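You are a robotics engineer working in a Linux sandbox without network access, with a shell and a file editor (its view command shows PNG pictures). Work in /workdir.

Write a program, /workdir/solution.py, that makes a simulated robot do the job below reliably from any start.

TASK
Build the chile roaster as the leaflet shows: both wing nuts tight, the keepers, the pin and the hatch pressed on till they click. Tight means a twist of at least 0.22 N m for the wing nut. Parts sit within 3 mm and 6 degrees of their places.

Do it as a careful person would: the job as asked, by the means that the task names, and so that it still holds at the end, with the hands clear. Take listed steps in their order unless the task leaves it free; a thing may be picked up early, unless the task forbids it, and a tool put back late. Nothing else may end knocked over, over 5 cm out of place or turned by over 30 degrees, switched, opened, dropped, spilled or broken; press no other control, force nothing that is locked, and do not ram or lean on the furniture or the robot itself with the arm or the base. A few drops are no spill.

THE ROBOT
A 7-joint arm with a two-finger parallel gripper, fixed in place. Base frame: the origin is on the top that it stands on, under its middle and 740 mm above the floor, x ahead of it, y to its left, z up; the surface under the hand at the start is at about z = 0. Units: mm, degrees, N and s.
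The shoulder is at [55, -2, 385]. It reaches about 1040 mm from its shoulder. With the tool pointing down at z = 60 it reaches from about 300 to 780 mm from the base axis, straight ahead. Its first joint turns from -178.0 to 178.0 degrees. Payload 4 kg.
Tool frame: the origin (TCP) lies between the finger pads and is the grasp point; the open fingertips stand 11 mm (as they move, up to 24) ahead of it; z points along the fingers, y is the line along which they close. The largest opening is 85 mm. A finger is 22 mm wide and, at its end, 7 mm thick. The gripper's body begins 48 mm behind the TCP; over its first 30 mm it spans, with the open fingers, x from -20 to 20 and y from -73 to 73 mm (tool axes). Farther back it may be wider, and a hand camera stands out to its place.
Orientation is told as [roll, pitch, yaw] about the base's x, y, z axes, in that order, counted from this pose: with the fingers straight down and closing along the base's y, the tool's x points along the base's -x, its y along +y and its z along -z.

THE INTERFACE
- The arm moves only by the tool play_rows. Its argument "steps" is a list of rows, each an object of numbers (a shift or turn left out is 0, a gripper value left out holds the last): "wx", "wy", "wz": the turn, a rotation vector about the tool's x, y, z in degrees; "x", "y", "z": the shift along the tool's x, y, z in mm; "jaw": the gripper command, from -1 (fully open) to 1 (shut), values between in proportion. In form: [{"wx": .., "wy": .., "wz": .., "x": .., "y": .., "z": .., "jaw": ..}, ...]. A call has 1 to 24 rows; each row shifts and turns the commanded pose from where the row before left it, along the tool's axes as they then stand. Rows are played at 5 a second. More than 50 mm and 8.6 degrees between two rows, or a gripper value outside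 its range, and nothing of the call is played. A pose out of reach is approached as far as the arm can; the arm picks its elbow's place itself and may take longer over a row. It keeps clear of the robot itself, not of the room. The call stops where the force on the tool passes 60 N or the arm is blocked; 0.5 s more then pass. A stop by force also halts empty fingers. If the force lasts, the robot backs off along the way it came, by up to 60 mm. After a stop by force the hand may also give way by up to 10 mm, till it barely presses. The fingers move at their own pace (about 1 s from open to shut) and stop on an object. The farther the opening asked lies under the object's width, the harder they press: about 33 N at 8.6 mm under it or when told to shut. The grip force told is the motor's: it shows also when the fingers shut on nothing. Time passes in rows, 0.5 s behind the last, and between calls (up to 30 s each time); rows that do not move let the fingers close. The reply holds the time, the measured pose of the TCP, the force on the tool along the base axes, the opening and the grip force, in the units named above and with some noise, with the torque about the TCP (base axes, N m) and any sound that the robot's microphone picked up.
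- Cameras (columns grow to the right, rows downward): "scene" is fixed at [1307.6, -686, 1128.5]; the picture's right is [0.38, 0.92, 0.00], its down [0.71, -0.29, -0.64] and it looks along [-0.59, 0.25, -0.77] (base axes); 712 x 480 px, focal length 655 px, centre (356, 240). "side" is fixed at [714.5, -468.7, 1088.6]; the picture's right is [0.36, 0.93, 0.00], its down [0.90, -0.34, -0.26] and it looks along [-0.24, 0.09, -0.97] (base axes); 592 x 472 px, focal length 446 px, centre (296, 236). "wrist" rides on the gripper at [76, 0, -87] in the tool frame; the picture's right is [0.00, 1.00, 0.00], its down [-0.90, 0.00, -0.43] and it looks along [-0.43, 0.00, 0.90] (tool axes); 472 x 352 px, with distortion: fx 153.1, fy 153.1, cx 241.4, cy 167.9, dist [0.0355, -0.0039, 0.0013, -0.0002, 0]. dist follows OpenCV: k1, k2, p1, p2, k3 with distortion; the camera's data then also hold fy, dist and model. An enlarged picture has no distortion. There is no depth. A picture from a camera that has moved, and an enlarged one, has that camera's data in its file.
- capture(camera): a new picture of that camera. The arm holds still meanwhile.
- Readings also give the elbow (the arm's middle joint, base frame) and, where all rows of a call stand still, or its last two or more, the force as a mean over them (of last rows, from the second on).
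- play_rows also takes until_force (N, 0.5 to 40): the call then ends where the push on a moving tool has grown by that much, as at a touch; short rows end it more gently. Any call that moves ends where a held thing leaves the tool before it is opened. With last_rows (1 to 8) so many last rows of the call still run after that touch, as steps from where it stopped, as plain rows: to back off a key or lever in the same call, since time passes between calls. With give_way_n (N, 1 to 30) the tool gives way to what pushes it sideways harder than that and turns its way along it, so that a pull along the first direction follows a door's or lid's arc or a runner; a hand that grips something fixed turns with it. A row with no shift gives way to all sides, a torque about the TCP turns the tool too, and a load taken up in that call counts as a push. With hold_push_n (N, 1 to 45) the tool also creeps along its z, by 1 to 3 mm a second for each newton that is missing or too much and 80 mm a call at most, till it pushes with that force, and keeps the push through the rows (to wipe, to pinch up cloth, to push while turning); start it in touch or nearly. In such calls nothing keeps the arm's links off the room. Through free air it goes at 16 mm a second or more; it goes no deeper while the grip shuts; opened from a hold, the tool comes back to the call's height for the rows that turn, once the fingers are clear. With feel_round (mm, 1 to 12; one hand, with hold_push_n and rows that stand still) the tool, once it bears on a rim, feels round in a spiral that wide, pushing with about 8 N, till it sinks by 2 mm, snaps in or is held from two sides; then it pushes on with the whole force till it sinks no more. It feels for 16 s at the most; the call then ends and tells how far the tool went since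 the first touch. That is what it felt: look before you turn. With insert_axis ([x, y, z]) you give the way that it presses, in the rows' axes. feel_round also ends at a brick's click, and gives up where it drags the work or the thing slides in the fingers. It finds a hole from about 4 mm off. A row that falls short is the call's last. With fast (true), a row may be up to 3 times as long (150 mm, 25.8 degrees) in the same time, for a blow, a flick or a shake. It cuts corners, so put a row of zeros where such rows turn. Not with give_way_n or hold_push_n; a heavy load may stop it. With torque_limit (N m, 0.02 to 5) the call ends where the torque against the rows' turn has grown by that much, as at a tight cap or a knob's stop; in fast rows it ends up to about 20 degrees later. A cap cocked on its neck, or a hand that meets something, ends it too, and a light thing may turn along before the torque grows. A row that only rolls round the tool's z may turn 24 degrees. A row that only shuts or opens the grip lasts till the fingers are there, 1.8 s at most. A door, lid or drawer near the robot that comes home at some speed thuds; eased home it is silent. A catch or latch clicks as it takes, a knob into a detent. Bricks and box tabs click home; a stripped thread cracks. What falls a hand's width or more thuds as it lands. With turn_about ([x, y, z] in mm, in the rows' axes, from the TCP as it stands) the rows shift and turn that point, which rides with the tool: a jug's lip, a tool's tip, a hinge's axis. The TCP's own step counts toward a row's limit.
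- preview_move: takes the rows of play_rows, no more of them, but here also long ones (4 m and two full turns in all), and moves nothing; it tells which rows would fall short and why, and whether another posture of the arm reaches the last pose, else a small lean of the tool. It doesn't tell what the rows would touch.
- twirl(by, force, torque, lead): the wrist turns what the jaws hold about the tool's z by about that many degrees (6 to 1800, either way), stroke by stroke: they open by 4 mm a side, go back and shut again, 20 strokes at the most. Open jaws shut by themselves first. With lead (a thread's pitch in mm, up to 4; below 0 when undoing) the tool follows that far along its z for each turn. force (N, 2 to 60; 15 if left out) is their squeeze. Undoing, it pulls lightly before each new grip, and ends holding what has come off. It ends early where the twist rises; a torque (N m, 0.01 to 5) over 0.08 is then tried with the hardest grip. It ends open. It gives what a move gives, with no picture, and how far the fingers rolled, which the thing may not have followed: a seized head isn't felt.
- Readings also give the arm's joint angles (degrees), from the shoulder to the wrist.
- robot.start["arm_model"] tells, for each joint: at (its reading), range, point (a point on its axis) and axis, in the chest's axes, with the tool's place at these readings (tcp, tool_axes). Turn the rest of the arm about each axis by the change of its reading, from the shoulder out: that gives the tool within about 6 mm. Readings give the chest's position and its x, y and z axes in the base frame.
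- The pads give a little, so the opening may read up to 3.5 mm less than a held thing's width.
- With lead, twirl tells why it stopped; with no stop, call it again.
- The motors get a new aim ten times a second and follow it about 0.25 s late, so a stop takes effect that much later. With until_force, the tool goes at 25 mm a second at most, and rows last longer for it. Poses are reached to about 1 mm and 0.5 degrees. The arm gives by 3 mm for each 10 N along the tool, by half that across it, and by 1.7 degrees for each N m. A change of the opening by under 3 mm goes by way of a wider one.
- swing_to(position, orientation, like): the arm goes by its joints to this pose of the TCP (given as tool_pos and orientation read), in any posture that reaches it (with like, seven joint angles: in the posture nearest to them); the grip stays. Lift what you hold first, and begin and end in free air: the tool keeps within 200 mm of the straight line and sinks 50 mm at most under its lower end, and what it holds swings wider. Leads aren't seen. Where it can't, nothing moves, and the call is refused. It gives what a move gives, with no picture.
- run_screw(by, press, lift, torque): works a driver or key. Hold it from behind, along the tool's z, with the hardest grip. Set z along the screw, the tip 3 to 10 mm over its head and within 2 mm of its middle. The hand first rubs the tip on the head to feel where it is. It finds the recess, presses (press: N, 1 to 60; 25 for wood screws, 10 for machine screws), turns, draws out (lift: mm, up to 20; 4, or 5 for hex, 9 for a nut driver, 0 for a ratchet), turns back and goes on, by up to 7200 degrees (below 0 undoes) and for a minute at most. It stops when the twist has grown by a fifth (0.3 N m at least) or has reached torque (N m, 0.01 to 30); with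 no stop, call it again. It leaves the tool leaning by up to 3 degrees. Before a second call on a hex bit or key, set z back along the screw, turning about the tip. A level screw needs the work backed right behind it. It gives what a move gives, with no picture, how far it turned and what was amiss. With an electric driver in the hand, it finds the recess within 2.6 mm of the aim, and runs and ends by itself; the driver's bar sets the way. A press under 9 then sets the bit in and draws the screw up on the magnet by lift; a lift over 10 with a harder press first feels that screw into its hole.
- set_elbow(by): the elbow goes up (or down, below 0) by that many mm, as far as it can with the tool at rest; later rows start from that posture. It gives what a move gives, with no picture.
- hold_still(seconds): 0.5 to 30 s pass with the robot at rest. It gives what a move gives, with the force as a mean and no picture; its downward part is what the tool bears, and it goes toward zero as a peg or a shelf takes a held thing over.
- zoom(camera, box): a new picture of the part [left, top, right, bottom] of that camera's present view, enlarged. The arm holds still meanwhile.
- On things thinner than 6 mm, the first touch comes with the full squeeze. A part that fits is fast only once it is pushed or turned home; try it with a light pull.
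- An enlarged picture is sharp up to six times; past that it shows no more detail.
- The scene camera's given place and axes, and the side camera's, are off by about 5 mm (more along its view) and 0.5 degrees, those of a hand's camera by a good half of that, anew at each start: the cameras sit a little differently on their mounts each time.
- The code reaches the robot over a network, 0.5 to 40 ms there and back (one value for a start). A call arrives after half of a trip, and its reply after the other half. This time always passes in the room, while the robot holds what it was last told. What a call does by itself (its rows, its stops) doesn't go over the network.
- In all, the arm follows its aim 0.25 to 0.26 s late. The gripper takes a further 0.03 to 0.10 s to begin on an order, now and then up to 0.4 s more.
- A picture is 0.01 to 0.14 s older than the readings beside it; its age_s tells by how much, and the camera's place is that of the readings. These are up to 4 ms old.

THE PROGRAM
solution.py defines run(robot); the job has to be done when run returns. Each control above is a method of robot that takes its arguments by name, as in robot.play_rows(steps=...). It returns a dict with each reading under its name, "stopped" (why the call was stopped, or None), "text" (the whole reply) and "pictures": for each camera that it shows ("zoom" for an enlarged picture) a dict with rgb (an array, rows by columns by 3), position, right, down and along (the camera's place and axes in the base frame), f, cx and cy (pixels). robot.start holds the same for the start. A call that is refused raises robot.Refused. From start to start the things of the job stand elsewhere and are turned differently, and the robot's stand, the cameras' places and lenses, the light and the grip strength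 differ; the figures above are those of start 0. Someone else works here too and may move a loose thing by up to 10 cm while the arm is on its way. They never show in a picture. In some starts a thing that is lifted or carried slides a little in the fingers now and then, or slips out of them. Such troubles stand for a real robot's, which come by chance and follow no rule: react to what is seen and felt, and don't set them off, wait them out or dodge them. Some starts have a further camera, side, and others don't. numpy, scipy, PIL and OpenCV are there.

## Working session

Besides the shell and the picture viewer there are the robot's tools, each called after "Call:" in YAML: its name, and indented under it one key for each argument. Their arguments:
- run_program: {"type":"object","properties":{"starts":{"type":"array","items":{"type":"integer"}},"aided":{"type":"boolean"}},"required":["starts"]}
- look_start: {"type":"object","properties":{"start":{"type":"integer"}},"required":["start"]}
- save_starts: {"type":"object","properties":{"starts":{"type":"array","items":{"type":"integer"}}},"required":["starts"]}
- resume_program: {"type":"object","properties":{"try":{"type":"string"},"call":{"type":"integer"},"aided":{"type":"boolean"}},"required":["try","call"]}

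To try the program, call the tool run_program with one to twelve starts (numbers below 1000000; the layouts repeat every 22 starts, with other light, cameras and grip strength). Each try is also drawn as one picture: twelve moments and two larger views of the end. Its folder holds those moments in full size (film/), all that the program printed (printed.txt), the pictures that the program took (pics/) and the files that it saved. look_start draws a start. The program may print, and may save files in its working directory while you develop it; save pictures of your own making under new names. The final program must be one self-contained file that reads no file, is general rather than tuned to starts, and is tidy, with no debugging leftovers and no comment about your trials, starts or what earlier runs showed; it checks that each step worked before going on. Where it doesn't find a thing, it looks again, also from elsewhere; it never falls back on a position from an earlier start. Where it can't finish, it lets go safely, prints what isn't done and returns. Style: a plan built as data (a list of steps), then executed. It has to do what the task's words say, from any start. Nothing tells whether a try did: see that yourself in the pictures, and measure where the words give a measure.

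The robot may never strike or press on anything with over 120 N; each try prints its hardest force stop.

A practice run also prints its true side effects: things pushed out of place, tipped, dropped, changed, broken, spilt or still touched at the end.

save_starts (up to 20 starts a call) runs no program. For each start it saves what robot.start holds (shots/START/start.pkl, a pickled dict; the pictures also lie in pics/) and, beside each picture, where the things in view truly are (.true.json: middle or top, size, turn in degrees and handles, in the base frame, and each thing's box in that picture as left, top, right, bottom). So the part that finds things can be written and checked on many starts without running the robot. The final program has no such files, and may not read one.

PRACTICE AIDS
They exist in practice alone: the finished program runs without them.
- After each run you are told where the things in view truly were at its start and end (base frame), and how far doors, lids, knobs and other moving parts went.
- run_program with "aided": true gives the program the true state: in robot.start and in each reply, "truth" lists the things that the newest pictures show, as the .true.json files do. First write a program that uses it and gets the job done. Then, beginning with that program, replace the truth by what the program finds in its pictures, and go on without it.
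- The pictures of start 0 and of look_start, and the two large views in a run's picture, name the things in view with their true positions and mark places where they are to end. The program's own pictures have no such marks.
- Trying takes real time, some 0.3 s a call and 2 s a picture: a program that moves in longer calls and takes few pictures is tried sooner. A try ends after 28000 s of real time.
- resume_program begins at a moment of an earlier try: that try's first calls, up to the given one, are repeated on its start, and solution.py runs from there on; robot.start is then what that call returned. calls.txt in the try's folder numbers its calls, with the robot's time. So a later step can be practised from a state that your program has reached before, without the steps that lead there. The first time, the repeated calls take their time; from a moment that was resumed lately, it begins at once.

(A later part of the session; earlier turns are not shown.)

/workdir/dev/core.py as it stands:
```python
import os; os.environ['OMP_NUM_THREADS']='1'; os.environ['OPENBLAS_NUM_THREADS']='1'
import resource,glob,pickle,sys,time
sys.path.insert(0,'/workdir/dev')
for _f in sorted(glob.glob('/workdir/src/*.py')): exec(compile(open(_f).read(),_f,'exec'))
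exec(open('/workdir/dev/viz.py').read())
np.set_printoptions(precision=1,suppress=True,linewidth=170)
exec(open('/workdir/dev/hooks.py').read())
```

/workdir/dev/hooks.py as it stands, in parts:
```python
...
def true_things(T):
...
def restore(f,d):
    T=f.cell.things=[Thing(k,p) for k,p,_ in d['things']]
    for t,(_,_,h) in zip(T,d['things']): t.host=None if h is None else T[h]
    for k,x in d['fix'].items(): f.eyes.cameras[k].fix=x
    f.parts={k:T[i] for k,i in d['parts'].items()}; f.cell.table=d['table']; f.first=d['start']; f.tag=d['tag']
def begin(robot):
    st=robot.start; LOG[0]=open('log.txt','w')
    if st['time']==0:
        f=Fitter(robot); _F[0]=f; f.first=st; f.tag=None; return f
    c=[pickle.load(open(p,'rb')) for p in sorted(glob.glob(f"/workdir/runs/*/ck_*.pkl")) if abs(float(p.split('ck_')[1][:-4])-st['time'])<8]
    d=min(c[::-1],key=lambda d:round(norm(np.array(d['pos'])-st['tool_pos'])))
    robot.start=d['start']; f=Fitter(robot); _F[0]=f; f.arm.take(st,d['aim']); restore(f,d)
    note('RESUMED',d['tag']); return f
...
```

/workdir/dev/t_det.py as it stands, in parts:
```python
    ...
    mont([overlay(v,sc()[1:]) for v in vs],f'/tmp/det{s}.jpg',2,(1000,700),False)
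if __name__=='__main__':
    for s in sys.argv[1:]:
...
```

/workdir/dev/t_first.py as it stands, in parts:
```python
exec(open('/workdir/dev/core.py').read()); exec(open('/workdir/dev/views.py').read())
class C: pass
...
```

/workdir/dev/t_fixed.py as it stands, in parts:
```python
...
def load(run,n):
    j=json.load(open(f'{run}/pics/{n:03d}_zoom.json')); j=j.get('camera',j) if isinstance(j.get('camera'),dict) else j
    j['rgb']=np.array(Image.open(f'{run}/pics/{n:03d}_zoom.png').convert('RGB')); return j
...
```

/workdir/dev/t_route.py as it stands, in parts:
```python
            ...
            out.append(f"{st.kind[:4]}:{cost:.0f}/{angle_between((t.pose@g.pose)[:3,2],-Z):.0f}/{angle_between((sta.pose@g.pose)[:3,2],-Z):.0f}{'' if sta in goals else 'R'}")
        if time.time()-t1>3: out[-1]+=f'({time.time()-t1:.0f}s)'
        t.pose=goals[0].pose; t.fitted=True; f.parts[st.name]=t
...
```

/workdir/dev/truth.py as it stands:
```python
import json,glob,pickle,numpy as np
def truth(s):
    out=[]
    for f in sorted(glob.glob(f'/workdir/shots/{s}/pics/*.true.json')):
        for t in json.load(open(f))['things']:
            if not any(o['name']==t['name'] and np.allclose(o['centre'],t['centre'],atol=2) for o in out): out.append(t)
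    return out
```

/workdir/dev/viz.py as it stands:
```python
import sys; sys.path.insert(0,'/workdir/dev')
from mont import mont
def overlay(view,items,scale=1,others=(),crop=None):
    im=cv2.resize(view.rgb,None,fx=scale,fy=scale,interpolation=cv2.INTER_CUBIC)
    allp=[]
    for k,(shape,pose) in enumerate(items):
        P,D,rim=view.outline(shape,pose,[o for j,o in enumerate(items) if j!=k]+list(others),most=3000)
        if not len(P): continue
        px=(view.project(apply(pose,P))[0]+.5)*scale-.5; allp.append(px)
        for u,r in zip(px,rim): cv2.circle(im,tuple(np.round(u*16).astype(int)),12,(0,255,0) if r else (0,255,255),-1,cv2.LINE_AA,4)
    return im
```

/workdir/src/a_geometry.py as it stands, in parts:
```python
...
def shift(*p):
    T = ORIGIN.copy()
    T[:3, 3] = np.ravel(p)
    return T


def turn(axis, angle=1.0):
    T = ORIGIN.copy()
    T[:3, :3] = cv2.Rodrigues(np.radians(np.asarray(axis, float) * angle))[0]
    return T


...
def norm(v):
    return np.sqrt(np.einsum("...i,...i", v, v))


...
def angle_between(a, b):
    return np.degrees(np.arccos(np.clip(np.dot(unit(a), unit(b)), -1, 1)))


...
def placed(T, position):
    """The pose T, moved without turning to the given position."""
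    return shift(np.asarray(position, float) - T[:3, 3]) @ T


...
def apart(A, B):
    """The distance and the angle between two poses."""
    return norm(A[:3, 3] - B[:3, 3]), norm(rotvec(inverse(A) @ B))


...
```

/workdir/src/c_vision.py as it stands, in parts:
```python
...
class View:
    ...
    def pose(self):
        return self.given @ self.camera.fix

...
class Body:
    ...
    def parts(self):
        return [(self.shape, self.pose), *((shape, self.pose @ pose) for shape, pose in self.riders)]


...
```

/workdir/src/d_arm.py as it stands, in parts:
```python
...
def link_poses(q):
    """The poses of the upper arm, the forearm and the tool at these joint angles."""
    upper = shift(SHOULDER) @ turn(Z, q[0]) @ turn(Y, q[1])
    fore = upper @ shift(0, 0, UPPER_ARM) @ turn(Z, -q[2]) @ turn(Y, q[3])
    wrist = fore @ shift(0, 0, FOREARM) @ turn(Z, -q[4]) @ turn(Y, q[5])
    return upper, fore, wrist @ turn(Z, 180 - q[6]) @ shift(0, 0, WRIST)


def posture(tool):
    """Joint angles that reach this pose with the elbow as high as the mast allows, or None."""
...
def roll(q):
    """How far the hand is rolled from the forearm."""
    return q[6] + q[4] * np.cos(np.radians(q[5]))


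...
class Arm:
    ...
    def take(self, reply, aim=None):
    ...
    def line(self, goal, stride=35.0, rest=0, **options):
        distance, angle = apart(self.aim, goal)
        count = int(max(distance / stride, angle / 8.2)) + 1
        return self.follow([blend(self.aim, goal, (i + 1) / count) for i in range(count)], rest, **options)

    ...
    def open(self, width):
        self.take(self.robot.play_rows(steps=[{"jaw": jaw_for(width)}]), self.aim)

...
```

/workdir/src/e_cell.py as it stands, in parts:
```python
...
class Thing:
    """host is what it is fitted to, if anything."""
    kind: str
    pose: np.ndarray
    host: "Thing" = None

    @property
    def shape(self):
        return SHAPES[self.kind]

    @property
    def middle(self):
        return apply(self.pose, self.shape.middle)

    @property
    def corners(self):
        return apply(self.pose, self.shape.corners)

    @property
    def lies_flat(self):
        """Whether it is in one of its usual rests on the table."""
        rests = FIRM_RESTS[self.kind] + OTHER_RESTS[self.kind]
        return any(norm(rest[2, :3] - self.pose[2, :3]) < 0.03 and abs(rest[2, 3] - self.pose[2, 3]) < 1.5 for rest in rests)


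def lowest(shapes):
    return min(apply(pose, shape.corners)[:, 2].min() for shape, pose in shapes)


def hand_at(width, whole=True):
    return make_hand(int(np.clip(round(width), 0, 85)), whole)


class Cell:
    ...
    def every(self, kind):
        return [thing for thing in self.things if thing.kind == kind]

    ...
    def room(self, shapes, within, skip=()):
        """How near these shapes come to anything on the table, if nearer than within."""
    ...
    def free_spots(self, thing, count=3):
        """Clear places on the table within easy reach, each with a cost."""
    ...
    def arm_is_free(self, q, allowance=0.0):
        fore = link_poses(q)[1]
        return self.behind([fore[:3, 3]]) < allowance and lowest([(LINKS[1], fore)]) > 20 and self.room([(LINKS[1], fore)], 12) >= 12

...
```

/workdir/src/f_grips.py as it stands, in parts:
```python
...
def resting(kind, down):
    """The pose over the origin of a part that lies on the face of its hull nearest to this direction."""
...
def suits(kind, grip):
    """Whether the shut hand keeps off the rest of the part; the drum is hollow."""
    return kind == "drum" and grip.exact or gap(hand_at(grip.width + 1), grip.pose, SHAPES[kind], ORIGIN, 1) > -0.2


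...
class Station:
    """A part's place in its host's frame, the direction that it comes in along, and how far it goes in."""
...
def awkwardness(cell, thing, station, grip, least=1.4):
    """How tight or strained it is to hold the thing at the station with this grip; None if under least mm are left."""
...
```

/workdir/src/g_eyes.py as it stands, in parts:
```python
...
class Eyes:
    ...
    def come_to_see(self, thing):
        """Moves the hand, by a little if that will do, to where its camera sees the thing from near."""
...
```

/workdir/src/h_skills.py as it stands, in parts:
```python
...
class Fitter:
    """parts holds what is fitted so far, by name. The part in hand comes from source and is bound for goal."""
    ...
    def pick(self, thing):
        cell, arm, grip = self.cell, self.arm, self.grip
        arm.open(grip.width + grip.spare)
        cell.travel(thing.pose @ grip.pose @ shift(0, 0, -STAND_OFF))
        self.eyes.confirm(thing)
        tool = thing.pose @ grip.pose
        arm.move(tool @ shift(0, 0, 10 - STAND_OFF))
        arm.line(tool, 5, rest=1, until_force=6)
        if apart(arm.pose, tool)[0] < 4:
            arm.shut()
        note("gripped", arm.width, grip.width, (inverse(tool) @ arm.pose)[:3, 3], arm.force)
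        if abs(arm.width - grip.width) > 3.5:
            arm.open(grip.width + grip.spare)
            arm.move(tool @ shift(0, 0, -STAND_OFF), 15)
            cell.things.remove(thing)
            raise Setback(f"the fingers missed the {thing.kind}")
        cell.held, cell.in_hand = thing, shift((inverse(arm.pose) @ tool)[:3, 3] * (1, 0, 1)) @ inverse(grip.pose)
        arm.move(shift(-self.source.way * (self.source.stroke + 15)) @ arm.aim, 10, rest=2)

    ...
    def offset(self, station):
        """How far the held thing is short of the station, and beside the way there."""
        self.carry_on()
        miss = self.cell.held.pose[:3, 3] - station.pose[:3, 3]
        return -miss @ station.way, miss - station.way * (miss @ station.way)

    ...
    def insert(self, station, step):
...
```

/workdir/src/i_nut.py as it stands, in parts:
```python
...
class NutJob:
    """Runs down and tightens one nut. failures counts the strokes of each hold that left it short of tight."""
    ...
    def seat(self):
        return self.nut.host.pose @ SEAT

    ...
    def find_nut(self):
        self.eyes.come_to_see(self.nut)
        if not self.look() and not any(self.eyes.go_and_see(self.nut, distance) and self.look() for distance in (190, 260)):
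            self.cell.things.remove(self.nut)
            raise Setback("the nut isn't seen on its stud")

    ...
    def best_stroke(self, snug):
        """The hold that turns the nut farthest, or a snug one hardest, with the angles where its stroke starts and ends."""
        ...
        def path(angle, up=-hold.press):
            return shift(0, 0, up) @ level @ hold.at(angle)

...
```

Call:
run_program:
  starts: [67,71,73,75,77,85]

```text
start 67: the program ran to its end; ended at 73 s after 53 calls; force stops 0; side effects: none; picture: runs/037_start67/film.png
truly, at the start (base frame, mm): roaster base middle [484.0, 278.0, 19.0], turned 10.0 degrees; roaster upright middle [-22.0, 427.0, 56.0], turned -172.0 degrees; roaster upright middle [452.0, 464.0, 56.0], turned -27.0 degrees; flame spreader middle [771.0, 443.0, 8.0], turned 147.0 degrees; mesh drum middle [145.0, 292.0, 46.0], turned -178.0 degrees; crank middle [293.0, 458.0, 35.0], turned -115.0 degrees; wing nut middle [402.0, 558.0, 11.0], turned 78.0 degrees; axle keeper middle [363.0, 493.0, 9.0], turned 133.0 degrees; wing nut middle [174.0, 416.0, 11.0], turned -49.0 degrees; axle keeper middle [571.0, 449.0, 9.0], turned -44.0 degrees; drum hatch middle [725.0, 265.0, 15.0], turned 115.0 degrees; linch pin middle [335.0, 517.0, 19.0], turned 116.0 degrees; chile roaster leaflet middle [453.0, 34.0, 133.0], turned 176.0 degrees
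truly, at the end (base frame, mm): roaster base middle [484.0, 278.0, 19.0], turned 10.0 degrees; roaster upright middle [-22.0, 427.0, 56.0], turned -172.0 degrees; roaster upright middle [452.0, 464.0, 56.0], turned -27.0 degrees; flame spreader middle [771.0, 443.0, 8.0], turned 147.0 degrees; mesh drum middle [145.0, 292.0, 46.0], turned -178.0 degrees; crank middle [293.0, 458.0, 35.0], turned -115.0 degrees; wing nut middle [402.0, 558.0, 11.0], turned 78.0 degrees; axle keeper middle [363.0, 493.0, 9.0], turned 133.0 degrees; wing nut middle [174.0, 416.0, 11.0], turned -49.0 degrees; axle keeper middle [571.0, 449.0, 9.0], turned -44.0 degrees; drum hatch middle [725.0, 265.0, 15.0], turned 115.0 degrees; linch pin middle [335.0, 517.0, 19.0], turned 116.0 degrees; crank holder middle [95.0, 440.0, 46.0], turned 180.0 degrees
missing []

start 71: the program ran to its end; ended at 87 s after 60 calls; force stops 0; side effects: none; picture: runs/037_start71/film.png
truly, at the start (base frame, mm): roaster base middle [390.0, 385.0, 19.0], turned 180.0 degrees; roaster upright middle [417.0, 247.0, 56.0], turned -76.0 degrees; roaster upright middle [573.0, 502.0, 56.0], turned 85.0 degrees; flame spreader middle [766.0, 372.0, 8.0], turned -32.0 degrees; mesh drum middle [70.0, 271.0, 46.0], turned -171.0 degrees; crank middle [-19.0, 502.0, 35.0], turned -67.0 degrees; wing nut middle [325.0, 278.0, 11.0], turned 60.0 degrees; axle keeper middle [161.0, 433.0, 9.0], turned -26.0 degrees; wing nut middle [656.0, 306.0, 11.0], turned 102.0 degrees; axle keeper middle [630.0, 400.0, 9.0], turned -61.0 degrees; drum hatch middle [549.0, 235.0, 15.0], turned -73.0 degrees; linch pin middle [381.0, 468.0, 7.0], turned 23.0 degrees; chile roaster leaflet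 middle [456.0, 40.0, 133.0], turned -175.0 degrees
truly, at the end (base frame, mm): roaster base middle [390.0, 385.0, 19.0], turned 180.0 degrees; roaster upright middle [417.0, 247.0, 56.0], turned -76.0 degrees; roaster upright middle [573.0, 502.0, 56.0], turned 85.0 degrees; flame spreader middle [766.0, 372.0, 8.0], turned -32.0 degrees; mesh drum middle [70.0, 271.0, 46.0], turned -171.0 degrees; crank middle [-19.0, 502.0, 35.0], turned -67.0 degrees; wing nut middle [325.0, 278.0, 11.0], turned 60.0 degrees; axle keeper middle [161.0, 433.0, 9.0], turned -26.0 degrees; wing nut middle [656.0, 306.0, 11.0], turned 102.0 degrees; axle keeper middle [630.0, 400.0, 9.0], turned -61.0 degrees; drum hatch middle [549.0, 235.0, 15.0], turned -73.0 degrees; linch pin middle [381.0, 468.0, 7.0], turned 23.0 degrees; chile roaster leaflet middle [456.0, 40.0, 133.0], turned -175.0 degrees
missing []

start 73: the program ran to its end; ended at 76 s after 55 calls; force stops 0; side effects: none; picture: runs/037_start73/film.png
truly, at the start (base frame, mm): roaster base middle [513.0, -39.0, 19.0], turned 135.0 degrees; roaster upright middle [487.0, 209.0, 56.0], turned 9.0 degrees; roaster upright middle [665.0, -29.0, 56.0], turned -133.0 degrees; flame spreader middle [613.0, -318.0, 8.0], turned -130.0 degrees; mesh drum middle [208.0, 106.0, 46.0], turned 126.0 degrees; crank middle [423.0, 208.0, 10.0], turned -69.0 degrees; wing nut middle [617.0, 59.0, 11.0], turned -52.0 degrees; axle keeper middle [324.0, -51.0, 9.0], turned -119.0 degrees; wing nut middle [361.0, -143.0, 11.0], turned -170.0 degrees; axle keeper middle [829.0, -240.0, 9.0], turned 43.0 degrees; drum hatch middle [471.0, -202.0, 15.0], turned 49.0 degrees; linch pin middle [366.0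, 292.0, 19.0], turned 83.0 degrees; crank holder middle [313.0, 206.0, 46.0], turned 159.0 degrees
truly, at the end (base frame, mm): roaster base middle [513.0, -39.0, 19.0], turned 135.0 degrees; roaster upright middle [487.0, 209.0, 56.0], turned 9.0 degrees; roaster upright middle [665.0, -29.0, 56.0], turned -133.0 degrees; flame spreader middle [613.0, -318.0, 8.0], turned -130.0 degrees; mesh drum middle [208.0, 106.0, 46.0], turned 126.0 degrees; crank middle [423.0, 208.0, 10.0], turned -69.0 degrees; wing nut middle [617.0, 59.0, 11.0], turned -52.0 degrees; axle keeper middle [324.0, -51.0, 9.0], turned -119.0 degrees; wing nut middle [361.0, -143.0, 11.0], turned -170.0 degrees; axle keeper middle [829.0, -240.0, 9.0], turned 43.0 degrees; drum hatch middle [471.0, -202.0, 15.0], turned 49.0 degrees; linch pin middle [366.0, 292.0, 19.0], turned 83.0 degrees; chile roaster leaflet middle [309.0, -288.0, 133.0], turned 135.0 degrees; crank holder middle [313.0, 206.0, 46.0], turned 159.0 degrees
missing []

start 75: the program ran to its end; ended at 79 s after 53 calls; force stops 0; side effects: none; picture: runs/037_start75/film.png
truly, at the start (base frame, mm): roaster base middle [180.0, 513.0, 19.0], turned -135.0 degrees; roaster upright middle [-7.0, 364.0, 56.0], turned 102.0 degrees; roaster upright middle [389.0, 841.0, 56.0], turned 129.0 degrees; flame spreader middle [464.0, 690.0, 8.0], turned 89.0 degrees; mesh drum middle [200.0, 335.0, 46.0], turned -136.0 degrees; crank middle [-170.0, 259.0, 35.0], turned 90.0 degrees; wing nut middle [331.0, 655.0, 11.0], turned -70.0 degrees; axle keeper middle [111.0, 601.0, 9.0], turned 58.0 degrees; wing nut middle [-80.0, 476.0, 11.0], turned 163.0 degrees; axle keeper middle [300.0,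 463.0, 9.0], turned -130.0 degrees; drum hatch middle [387.0, 514.0, 15.0], turned -134.0 degrees; linch pin middle [-96.0, 218.0, 19.0], turned -91.0 degrees; crank holder middle [-103.0, 308.0, 46.0], turned -135.0 degrees
truly, at the end (base frame, mm): roaster base middle [180.0, 513.0, 19.0], turned -135.0 degrees; roaster upright middle [-7.0, 364.0, 56.0], turned 102.0 degrees; roaster upright middle [389.0, 841.0, 56.0], turned 129.0 degrees; flame spreader middle [464.0, 690.0, 8.0], turned 89.0 degrees; mesh drum middle [200.0, 335.0, 46.0], turned -136.0 degrees; crank middle [-170.0, 259.0, 35.0], turned 90.0 degrees; wing nut middle [331.0, 655.0, 11.0], turned -70.0 degrees; axle keeper middle [111.0, 601.0, 9.0], turned 58.0 degrees; wing nut middle [-80.0, 476.0, 11.0], turned 163.0 degrees; axle keeper middle [300.0, 463.0, 9.0], turned -130.0 degrees; drum hatch middle [387.0, 514.0, 15.0], turned -134.0 degrees; linch pin middle [-96.0, 218.0, 19.0], turned -91.0 degrees; chile roaster leaflet middle [422.0, 258.0, 133.0], turned -142.0 degrees
missing []

start 77: the program ran to its end; ended at 71 s after 54 calls; force stops 0; side effects: none; picture: runs/037_start77/film.png
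truly, at the start (base frame, mm): roaster base middle [386.0, 365.0, 19.0], turned 178.0 degrees; roaster upright middle [167.0, 344.0, 56.0], turned -27.0 degrees; roaster upright middle [757.0, 352.0, 56.0], turned -76.0 degrees; flame spreader middle [611.0, 226.0, 8.0], turned -16.0 degrees; mesh drum middle [252.0, 199.0, 46.0], turned 5.0 degrees; crank middle [52.0, 507.0, 10.0], turned -86.0 degrees; wing nut middle [54.0, 490.0, 11.0], turned -157.0 degrees; axle keeper middle [147.0, 489.0, 9.0], turned 106.0 degrees; wing nut middle [590.0, 441.0, 11.0], turned 94.0 degrees; axle keeper middle [415.0, 226.0, 9.0], turned -28.0 degrees; drum hatch middle [742.0, 183.0, 15.0], turned 97.0 degrees; linch pin middle [-55.0, 358.0, 19.0], turned 142.0 degrees; crank holder middle [45.0, 390.0, 46.0], turned 180.0 degrees
truly, at the end (base frame, mm): roaster base middle [386.0, 365.0, 19.0], turned 178.0 degrees; roaster upright middle [167.0, 344.0, 56.0], turned -27.0 degrees; roaster upright middle [757.0, 352.0, 56.0], turned -76.0 degrees; flame spreader middle [611.0, 226.0, 8.0], turned -16.0 degrees; mesh drum middle [252.0, 199.0, 46.0], turned 5.0 degrees; crank middle [52.0, 507.0, 10.0], turned -86.0 degrees; wing nut middle [54.0, 490.0, 11.0], turned -157.0 degrees; axle keeper middle [147.0, 489.0, 9.0], turned 106.0 degrees; wing nut middle [590.0, 441.0, 11.0], turned 94.0 degrees; axle keeper middle [415.0, 226.0, 9.0], turned -28.0 degrees; drum hatch middle [742.0, 183.0, 15.0], turned 97.0 degrees; linch pin middle [-55.0, 358.0, 19.0], turned 142.0 degrees; crank holder middle [45.0, 390.0, 46.0], turned 180.0 degrees
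missing []

start 85: the program ran to its end; ended at 65 s after 49 calls; force stops 0; side effects: none; picture: runs/037_start85/film.png
truly, at the start (base frame, mm): roaster base middle [449.0, 335.0, 19.0], turned -178.0 degrees; roaster upright middle [194.0, 341.0, 56.0], turned 174.0 degrees; roaster upright middle [667.0, 355.0, 56.0], turned 9.0 degrees; flame spreader middle [758.0, 318.0, 8.0], turned -98.0 degrees; mesh drum middle [219.0, 208.0, 46.0], turned -150.0 degrees; crank middle [97.0, 309.0, 35.0], turned -179.0 degrees; wing nut middle [479.0, 215.0, 11.0], turned 57.0 degrees; axle keeper middle [28.0, 484.0, 9.0], turned -48.0 degrees; wing nut middle [379.0, 189.0, 11.0], turned 25.0 degrees; axle keeper middle [550.0, 448.0, 9.0], turned 125.0 degrees; drum hatch middle [610.0, 175.0, 15.0], turned -152.0 degrees; linch pin middle [245.0, 471.0, 7.0], turned -72.0 degrees; crank holder middle [58.0, 375.0, 46.0], turned 152.0 degrees
truly, at the end (base frame, mm): roaster base middle [449.0, 335.0, 19.0], turned -178.0 degrees; roaster upright middle [194.0, 341.0, 56.0], turned 174.0 degrees; roaster upright middle [667.0, 355.0, 56.0], turned 9.0 degrees; flame spreader middle [758.0, 318.0, 8.0], turned -98.0 degrees; mesh drum middle [219.0, 208.0, 46.0], turned -150.0 degrees; crank middle [97.0, 309.0, 35.0], turned -179.0 degrees; wing nut middle [479.0, 215.0, 11.0], turned 57.0 degrees; axle keeper middle [28.0, 484.0, 9.0], turned -48.0 degrees; wing nut middle [379.0, 189.0, 11.0], turned 25.0 degrees; axle keeper middle [550.0, 448.0, 9.0], turned 125.0 degrees; drum hatch middle [610.0, 175.0, 15.0], turned -152.0 degrees; linch pin middle [245.0, 471.0, 7.0], turned -72.0 degrees; chile roaster leaflet middle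 [423.0, -4.0, 133.0], turned 180.0 degrees
missing []
```

```bash
cd /workdir; cat > dev/dry.py <<'EOF'
"""dry run: planning only, with a kinematic stand-in for the robot"""
exec(open('/workdir/dev/core.py').read())
from truth import truth
import traceback
class Fake:
    class Refused(Exception): pass
    def __init__(s,start): s.start=start; s.t=0
    def reply(s,stopped=None):
        o=Rotation.from_matrix((s.pose@DOWN)[:3,:3]).as_euler('xyz',degrees=True)
        return dict(time=s.t,tool_pos=s.pose[:3,3].tolist(),orientation=o.tolist(),ft_force=[0,0,0],wrist_torque=[0,0,0],width=s.width,stopped=stopped,text='',**{'joint angles':list(s.q)})
    def check(s,what):
        c=s.f.cell; sh=[(hand_at(s.width),s.pose)]
        r=c.room(sh,1,s.skip())
        if c.held and not s.inserting: r=min(r,c.room([(c.held.shape,s.pose@c.in_hand)],1,[t for t in c.things if apart(c.held.pose,s.pose@c.in_hand)[0]<45 and False]) if apart(s.f.source.pose,s.pose@c.in_hand)[0]>s.f.source.stroke+5 else 1)
        if r<0.3: s.warn.add(f'{s.step}:{what}:touch')
        if not c.arm_is_free(s.q,60): s.warn.add(f'{s.step}:{what}:arm')
    def skip(s): return s.target
    def play_rows(s,steps,**o):
        assert 1<=len(steps)<=24
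        for r in steps:
            d=np.array([r.get(k,0) for k in 'xyz']); w=np.array([r.get(k,0) for k in ('wx','wy','wz')]); m=3 if o.get('fast') else 1
            assert norm(d)<=50*m and (norm(w)<=8.6*m or norm(w[:2])<1e-3 and abs(w[2])<=24),(r,o)
            s.pose=s.pose@shift(d)@turn(w); s.t+=max(.2,norm(d)/25 if 'until_force' in o else 0)
            if 'jaw' in r: s.width=max((1-r['jaw'])*42.5,s.stop_at if r['jaw']>0.99 or s.width>=s.stop_at>0 else 0)
            q=posture(s.pose)
            if q is None: s.warn.add(f'{s.step}:unreach')
            else:
                if abs(roll(q)-roll(s.q))>100: s.warn.add(f'{s.step}:rolljump')
                s.q=q
            if norm(d)+norm(w)>0: s.check(sys._getframe(3).f_code.co_name+'/'+sys._getframe(4).f_code.co_name)
        s.t+=.5
        return s.reply()
    def swing_to(s,position,orientation,like):
        s.t+=np.abs(np.array(like)-s.q).max()/25+.5; s.q=np.array(like); s.pose=link_poses(s.q)[2]
        s.pose=placed(ORIGIN,position); s.pose[:3,:3]=Rotation.from_euler('xyz',orientation,degrees=True).as_matrix()@DOWN[:3,:3]
        return s.reply()
def setup(layout,ck=None):
    run=[r for r in sorted(glob.glob('runs/03[5-9]_start*')) if int(r.split('start')[1])%22==layout][0]
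    d=pickle.load(open(ck or sorted(glob.glob(run+'/ck_*.pkl'))[0],'rb'))
    r=Fake(d['start']); f=Fitter(r); restore(f,d); r.f=f; r.pose=d['aim']; r.q=posture(r.pose); r.width=85.; r.stop_at=0; r.warn=set(); r.target=[]; r.inserting=False; r.step=''
    f.arm.take(r.reply(),r.pose); _F[0]=f
    e=f.eyes; e.confirm=lambda t:None; e.sight=lambda:None
    e.examine=lambda t:e.come_to_see(t)
    def inspect(t,st): t.pose=st.pose; e.come_to_see(t); r.inserting=False; r.target=[]
    e.inspect=inspect
    pick=f.pick
    def pick2(t): r.stop_at=f.grip.width; r.target=[t]; r.inserting=False; r.routes.append(f"{angle_between((t.pose@f.grip.pose)[:3,2],-Z):.0f}>{angle_between((f.goal.pose@f.grip.pose)[:3,2],-Z):.0f}"); pick(t)
    f.pick=pick2
    def push(st,force,past):
        r.inserting=True; f.arm.line(shift(st.way*f.offset(st)[0])@f.arm.aim,2.5,until_force=force); f.arm.sounds=['snap']; return 0
    f.push=push
    return r,f
def nutjob(r,f,step,seat):
    nut=f.parts[step.nut]; j=NutJob(f,nut); j.look=lambda:True; j.total=0; n=0; used=collections.Counter(); r.target=[nut]; r.inserting=True
    stroke=j.stroke
    while j.total<400 and n<25:
        j.find_nut(); h,a,b=j.best_stroke(False); r.stop_at=3 if h.bears==SNUG else 14; stroke(h,a,b); n+=1
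    out=f'{n/j.total*180:.1f}/half'
    bad=''
    for a in range(-90,90,15):
        nut.pose=j.seat@turn(Z,a)
        try: h,s0,s1=j.best_stroke(True); bad+=('P' if h.press else 'T' if h.bears==TIGHT else 'c' if h.gain>=0 else 'h').swapcase() if s0-s1+min(0,h.gain)<25 else ('P' if h.press else 'T' if h.bears==TIGHT else 'C' if h.gain>=0 else 'H')
        except Setback: bad+='-'
    f.parts[step.name]=nut
    return out+':'+bad.replace('C','C')
if __name__=='__main__':
  LOG[0]=open('/dev/null','w') if '-v' not in sys.argv else sys.stdout
  for L in [int(a) for a in sys.argv[1:] if a.isdigit()]:
    r,f=setup(L); out=[]; t0=time.time(); T=true_things(truth(L))
    err=[(min([norm((o.middle-t.middle)) for o in T if o.kind==t.kind] or [0]),t.kind) for t in f.cell.things if t.kind not in ('stand','leaflet')]
    out.append('err%.1f%s'%max(err))
    for st in PLAN[1:]:
        r.step=st.name.replace(' ','_'); r.routes=[]; t1=time.time()
        try:
            if isinstance(st,Tighten):
                if '-n' in sys.argv: out.append(nutjob(r,f,st,0))
                else: f.parts[st.name]=f.parts[st.nut]; f.parts[st.nut].pose=f.parts[st.nut].pose@shift(0,0,-6)
            else: st.do(f); out.append(st.kind[:3]+':'+','.join(r.routes))
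        except Setback as e:
            out.append(f'[{st.name}: {e}]')
            if '-v' in sys.argv: traceback.print_exc()
            if isinstance(st,Fit):
                t=f.cell.held or [t for t in f.cell.every(st.kind) if not t.host][0]; f.cell.held=None
                t.host=f.parts[st.host]; t.pose=t.host.pose@st.place; f.parts[st.name]=t
        if time.time()-t1>8: out[-1]+=f'({time.time()-t1:.0f}s)'
    print(L,*out,f'sim {r.t:.0f}',*sorted(r.warn),flush=True)
EOF
(timeout 570 python dev/dry.py 0 1 2 3 4 5 6 7 8 9 > /tmp/r1.txt 2>&1 &) ; timeout 570 python dev/dry.py 10 11 12 13 14 15 16 17 18 19 > /tmp/r2.txt 2>&1; sleep 8; cat /tmp/r1.txt /tmp/r2.txt
```

```text
0 err1.5drum upr:0>0 [right upright: no grip leads the upright to its place] nut:0>0 nut:0>0 spr:0>0 dru:0>0 kee:0>0 [right keeper: no grip leads the keeper to its place] cra:0>0 [linch pin: no grip leads the pin to its place] hat:0>0 sim 238
1 err1.4holder upr:0>0 upr:0>0 nut:0>0 nut:0>0 [flame spreader: no grip leads the spreader to its place] dru:0>0 kee:0>0 kee:15>15 cra:15>15 pin:0>0 hat:0>0 sim 291
2 err1.2crank upr:0>0 upr:0>0 nut:0>0 nut:0>0 spr:0>0 dru:0>0 kee:0>0 kee:0>0 cra:15>15 [linch pin: no grip leads the pin to its place] hat:0>0 sim 299
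3 err1.0hatch upr:0>0 upr:45>45 nut:0>0 nut:0>0 spr:0>0 dru:0>0 kee:0>0 kee:0>0 cra:15>15 pin:0>0 hat:0>0 sim 342 drum:move/pick:touch
4 err2.1keeper upr:0>0 upr:0>0 nut:0>0 nut:0>0 spr:30>30,0>0 dru:0>0 kee:0>0 kee:15>15 [crank: no grip leads the crank to its place] pin:0>0 hat:15>15 sim 329
5 err1.1nut upr:0>0 upr:15>15 nut:0>0 nut:0>0 spr:45>45,0>0 dru:0>0 kee:0>0 kee:0>0 cra:15>15 pin:30>60 hat:0>0 sim 348
6 err2.2keeper upr:0>0 upr:30>30 nut:0>0 nut:0>0 spr:15>15 dru:0>0 kee:0>0 kee:0>0 cra:0>0 pin:0>0 hat:15>15 sim 328
7 err1.4keeper upr:0>0 upr:0>0 nut:0>0 nut:0>0 spr:0>0 dru:20>20 kee:0>0 kee:30>30 [crank: no grip leads the crank to its place] pin:0>0 hat:0>0 sim 312
8 err1.7keeper upr:0>0 upr:0>0 nut:0>0 nut:0>0,0>0 spr:15>15 dru:0>0 kee:0>0 kee:0>0 cra:15>15 pin:0>0 hat:0>0 sim 358
9 err1.5crank upr:0>0 upr:45>45 nut:0>0 nut:0>0 spr:15>15 dru:0>0 kee:0>0 kee:0>0 cra:30>30 pin:15>15 hat:0>0 sim 354
10 err2.3hatch upr:0>0 upr:15>15 nut:0>0 nut:0>0 spr:0>0 dru:0>0 kee:0>0 kee:0>0 cra:15>15 pin:15>15 hat:0>0 sim 334
11 err1.4keeper upr:0>0 upr:15>15 nut:0>0 nut:15>15 spr:0>0 dru:0>0 kee:0>0 kee:1>0 [crank: no grip leads the crank to its place] pin:0>0 hat:0>0 sim 286
12 err1.8hatch upr:0>0 upr:0>0 nut:0>0 nut:0>0 spr:30>30,0>0 dru:0>0 kee:15>15 kee:15>15 cra:15>15 pin:0>0 hat:0>0 sim 349 drum:move/pick:touch
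13 err1.4nut upr:0>0 upr:0>0 nut:0>0 nut:0>0 spr:15>15 dru:20>20 kee:0>0 kee:0>0 cra:29>64 pin:0>0 hat:15>15 sim 324
14 err1.7crank upr:0>0 upr:15>15 nut:0>0 nut:0>0 [flame spreader: no grip leads the spreader to its place] dru:0>0 kee:0>0 kee:0>0 cra:15>15 pin:0>0 hat:0>0 sim 291
15 err1.2keeper upr:0>0 upr:30>30 nut:0>0 nut:0>0 spr:0>0 dru:0>0 kee:0>0 kee:0>0 cra:15>15 pin:45>45 hat:15>15 sim 340 drum:move/pick:touch
16 err3.6crank upr:0>0 upr:0>0 nut:0>0 nut:30>30 spr:0>0 dru:0>0 kee:0>0 kee:0>0 [crank: no grip leads the crank to its place] pin:0>0 hat:30>30 sim 299
17 err1.3crank upr:0>0 upr:0>0 nut:0>0 nut:0>0 spr:30>30,0>0 dru:0>0 kee:0>0 kee:0>0 [crank: no grip leads the crank to its place] pin:0>0 hat:15>15 sim 335
18 err1.3crank upr:0>0 upr:30>30 nut:0>0 nut:0>0 spr:15>15 dru:0>0 kee:0>0 kee:0>0 cra:15>15 pin:15>15 hat:0>0 sim 317
19 err1.1hatch upr:0>0 upr:0>0 nut:0>0 nut:0>0 spr:15>15 dru:0>0 kee:0>0 kee:0>0 cra:0>0 pin:45>45 hat:0>0 sim 341 drum:move/pick:touch
```

```bash
cd /workdir; cat > dev/t_why.py <<'EOF'
__name__='x'; exec(open('/workdir/dev/dry.py').read())
L=int(sys.argv[1]); r,f=setup(L); c=f.cell; LOG[0]=open('/dev/null','w')
for st in PLAN[1:]:
    if st.name==sys.argv[2]: break
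    if isinstance(st,Tighten): f.parts[st.name]=1
    else: st.do(f)
for t in [t for t in c.every(st.kind) if not t.host]:
    print(t.middle,t.pose[:3,:3].round(2).tolist(),c.free_spots(t))
    src=Station(c.one('stand'),t.pose); n=collections.Counter()
    for g in GRIPS[t.kind]:
        tool=t.pose@g.pose; lean=angle_between(tool[:3,2],-Z)
        if lean>66: continue
        why='suit' if not suits(t.kind,g) else 'table' if lowest([(hand_at(g.width+1),tool),(hand_at(g.width+g.spare),tool)])<1.4 else 'reach' if posture(tool) is None else 'other' if awkwardness(c,t,src,g) is None else 'OK'
        n[(g.width,int(round(lean/15)*15),why)]+=1
    print(sorted(n.items()))
EOF
python dev/t_why.py 0 "right upright"; python dev/t_why.py 1 "flame spreader";  python dev/t_why.py 14 "flame spreader"
```

```text
Traceback (most recent call last):
  File "/workdir/dev/t_why.py", line 1, in <module>
    __name__='x'; exec(open('/workdir/dev/dry.py').read())
                  ~~~~^^^^^^^^^^^^^^^^^^^^^^^^^^^^^^^^^^^^
  File "<string>", line 2, in <module>
  File "<string>", line 4, in <module>
  File "/workdir/src/e_cell.py", line 8, in <module>
    @dataclass(eq=False)
     ~~~~~~~~~^^^^^^^^^^
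AttributeError: 'NoneType' object has no attribute '__dict__'. Did you mean: '__dir__'?
Traceback (most recent call last):
  File "/workdir/dev/t_why.py", line 1, in <module>
    __name__='x'; exec(open('/workdir/dev/dry.py').read())
                  ~~~~^^^^^^^^^^^^^^^^^^^^^^^^^^^^^^^^^^^^
  File "<string>", line 2, in <module>
  File "<string>", line 4, in <module>
  File "/workdir/src/e_cell.py", line 8, in <module>
    @dataclass(eq=False)
     ~~~~~~~~~^^^^^^^^^^
AttributeError: 'NoneType' object has no attribute '__dict__'. Did you mean: '__dir__'?
Traceback (most recent call last):
  File "/workdir/dev/t_why.py", line 1, in <module>
    __name__='x'; exec(open('/workdir/dev/dry.py').read())
                  ~~~~^^^^^^^^^^^^^^^^^^^^^^^^^^^^^^^^^^^^
  File "<string>", line 2, in <module>
  File "<string>", line 4, in <module>
  File "/workdir/src/e_cell.py", line 8, in <module>
    @dataclass(eq=False)
     ~~~~~~~~~^^^^^^^^^^
AttributeError: 'NoneType' object has no attribute '__dict__'. Did you mean: '__dir__'?
```

```bash
cd /workdir; sed -i 's/host: "Thing" = None/host: object = None/' src/e_cell.py; python dev/t_why.py 0 "right upright"; python dev/t_why.py 1 "flame spreader";  python dev/t_why.py 14 "flame spreader"
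```

```text
Traceback (most recent call last):
  File "/workdir/dev/t_why.py", line 6, in <module>
    else: st.do(f)
          ~~~~~^^^
  File "/workdir/src/j_plan.py", line 31, in do
    fitter.mount(self)
    ~~~~~~~~~~~~^^^^^^
  File "/workdir/src/h_skills.py", line 173, in mount
    thing = self.fetch(step.kind, [Station(host, step.place @ turn(Z, angle), step.along, step.stroke) for angle in step.twins])
  File "/workdir/src/h_skills.py", line 78, in fetch
    self.pick(thing)
    ~~~~~~~~~^^^^^^^
  File "<string>", line 47, in pick2
AttributeError: 'Fake' object has no attribute 'routes'
Traceback (most recent call last):
  File "/workdir/dev/t_why.py", line 6, in <module>
    else: st.do(f)
          ~~~~~^^^
  File "/workdir/src/j_plan.py", line 31, in do
    fitter.mount(self)
    ~~~~~~~~~~~~^^^^^^
  File "/workdir/src/h_skills.py", line 173, in mount
    thing = self.fetch(step.kind, [Station(host, step.place @ turn(Z, angle), step.along, step.stroke) for angle in step.twins])
  File "/workdir/src/h_skills.py", line 78, in fetch
    self.pick(thing)
    ~~~~~~~~~^^^^^^^
  File "<string>", line 47, in pick2
AttributeError: 'Fake' object has no attribute 'routes'
Traceback (most recent call last):
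  File "/workdir/dev/t_why.py", line 6, in <module>
    else: st.do(f)
          ~~~~~^^^
  File "/workdir/src/j_plan.py", line 31, in do
    fitter.mount(self)
    ~~~~~~~~~~~~^^^^^^
  File "/workdir/src/h_skills.py", line 173, in mount
    thing = self.fetch(step.kind, [Station(host, step.place @ turn(Z, angle), step.along, step.stroke) for angle in step.twins])
  File "/workdir/src/h_skills.py", line 78, in fetch
    self.pick(thing)
    ~~~~~~~~~^^^^^^^
  File "<string>", line 47, in pick2
AttributeError: 'Fake' object has no attribute 'routes'
```

```bash
cd /workdir; sed -i "s/r.inserting=False; r.step=''/r.inserting=False; r.step=''; r.routes=[]/" dev/dry.py; python dev/t_why.py 0 "right upright"; python dev/t_why.py 1 "flame spreader";  python dev/t_why.py 14 "flame spreader"
```

```text
[ 696.9 -395.4   56. ] [[-0.97, -0.23, -0.0], [0.23, -0.97, -0.0], [-0.0, -0.0, 1.0]] []
[((5.8, 0, 'reach'), 4), ((5.8, 15, 'reach'), 8), ((5.8, 30, 'reach'), 8), ((5.8, 45, 'reach'), 8), ((5.8, 60, 'reach'), 8), ((33.8, 0, 'reach'), 8), ((33.8, 15, 'OK'), 8), ((33.8, 15, 'reach'), 8), ((33.8, 30, 'OK'), 8), ((33.8, 30, 'reach'), 8), ((33.8, 45, 'OK'), 8), ((33.8, 45, 'reach'), 8), ((33.8, 60, 'OK'), 4), ((33.8, 60, 'other'), 4), ((33.8, 60, 'reach'), 8)]
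[771.3 442.2   8. ] [[0.83, 0.55, 0.0], [-0.55, 0.83, 0.0], [-0.0, -0.0, 1.0]] []
[((53.8, 0, 'reach'), 36), ((53.8, 15, 'reach'), 48), ((53.8, 15, 'table'), 24), ((53.8, 30, 'reach'), 48), ((53.8, 30, 'table'), 24), ((53.8, 45, 'reach'), 24), ((53.8, 45, 'table'), 48), ((53.8, 60, 'suit'), 32), ((53.8, 60, 'table'), 40)]
[826.7 361.2   8. ] [[0.34, 0.94, 0.0], [-0.94, 0.34, 0.0], [0.0, -0.0, 1.0]] [(np.float64(3.074008153283418), array([775, 350]))]
[((53.8, 0, 'reach'), 36), ((53.8, 15, 'reach'), 48), ((53.8, 15, 'table'), 24), ((53.8, 30, 'reach'), 48), ((53.8, 30, 'table'), 24), ((53.8, 45, 'reach'), 24), ((53.8, 45, 'table'), 48), ((53.8, 60, 'suit'), 32), ((53.8, 60, 'table'), 40)]
```

```bash
cd /workdir; cat > /tmp/t.py <<'EOF'
__name__='x'; exec(open('/workdir/dev/dry.py').read())
np.set_printoptions(precision=3)
for L in (13,7,11,17,4,16):
    r,f=setup(L); t=f.cell.one('crank'); print(L,t.pose[2],t.lies_flat,lowest([(t.shape,t.pose)]))
for L in (5,15,19,0,2):
    r,f=setup(L); t=f.cell.one('pin'); print(L,t.pose[2],t.lies_flat,lowest([(t.shape,t.pose)]))
for d in [(-0.98,0,-0.2)]: print(resting('crank',d)[2])
for k in ('crank','pin'): print([p[2] for p in FIRM_RESTS[k]+OTHER_RESTS[k]])
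EOF
python /tmp/t.py; python - <<'EOF'
import sys; sys.path.insert(0,'/workdir/dev')
import cv2,glob,numpy as np
print(glob.glob('/workdir/runs/035_start70/pics/*')[-8:])
EOF
```

```text
13 [ 1.     0.003  0.012 -8.542] False -8.668667312292358
7 [-0.    -0.999  0.038 11.047] True 0.00032629158784835965
11 [ 0.    -0.999  0.038 11.034] True 0.0038967106895313464
17 [ 0.     0.999  0.038 11.064] True 0.04289257966011739
4 [ 0.046 -0.988 -0.151 12.108] False 1.0664496485016937
16 [ 0.016 -0.983 -0.182 17.159] False 6.080861406133874
5 [-1.    -0.    -0.     6.832] True 0.010482373870661199
15 [-1.     0.    -0.     6.839] True 0.016011234252189865
19 [-1.    -0.     0.     6.842] True 0.029031442661254125
0 [ 0.    -0.    -1.    37.195] True -0.007173888022734332
2 [-0.     0.    -1.    37.418] True 0.216638105173665
[0.978 0.    0.207 2.068]
[array([ 0.   , -0.999,  0.038, 11.021]), array([ 0.   ,  0.999,  0.038, 11.021]), array([ 0.   ,  0.   ,  1.   , 59.087]), array([1., 0., 0., 0.])]
[array([-1.   ,  0.   ,  0.   ,  6.815]), array([0., 0., 1., 0.]), array([ 0. ,  0. , -1. , 37.2])]
['/workdir/runs/035_start70/pics/009_zoom.json', '/workdir/runs/035_start70/pics/034_zoom.png', '/workdir/runs/035_start70/pics/002_zoom.png', '/workdir/runs/035_start70/pics/019_zoom.png', '/workdir/runs/035_start70/pics/005_zoom.json', '/workdir/runs/035_start70/pics/015_zoom.png', '/workdir/runs/035_start70/pics/000_side.png', '/workdir/runs/035_start70/pics/031_zoom.png']
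```

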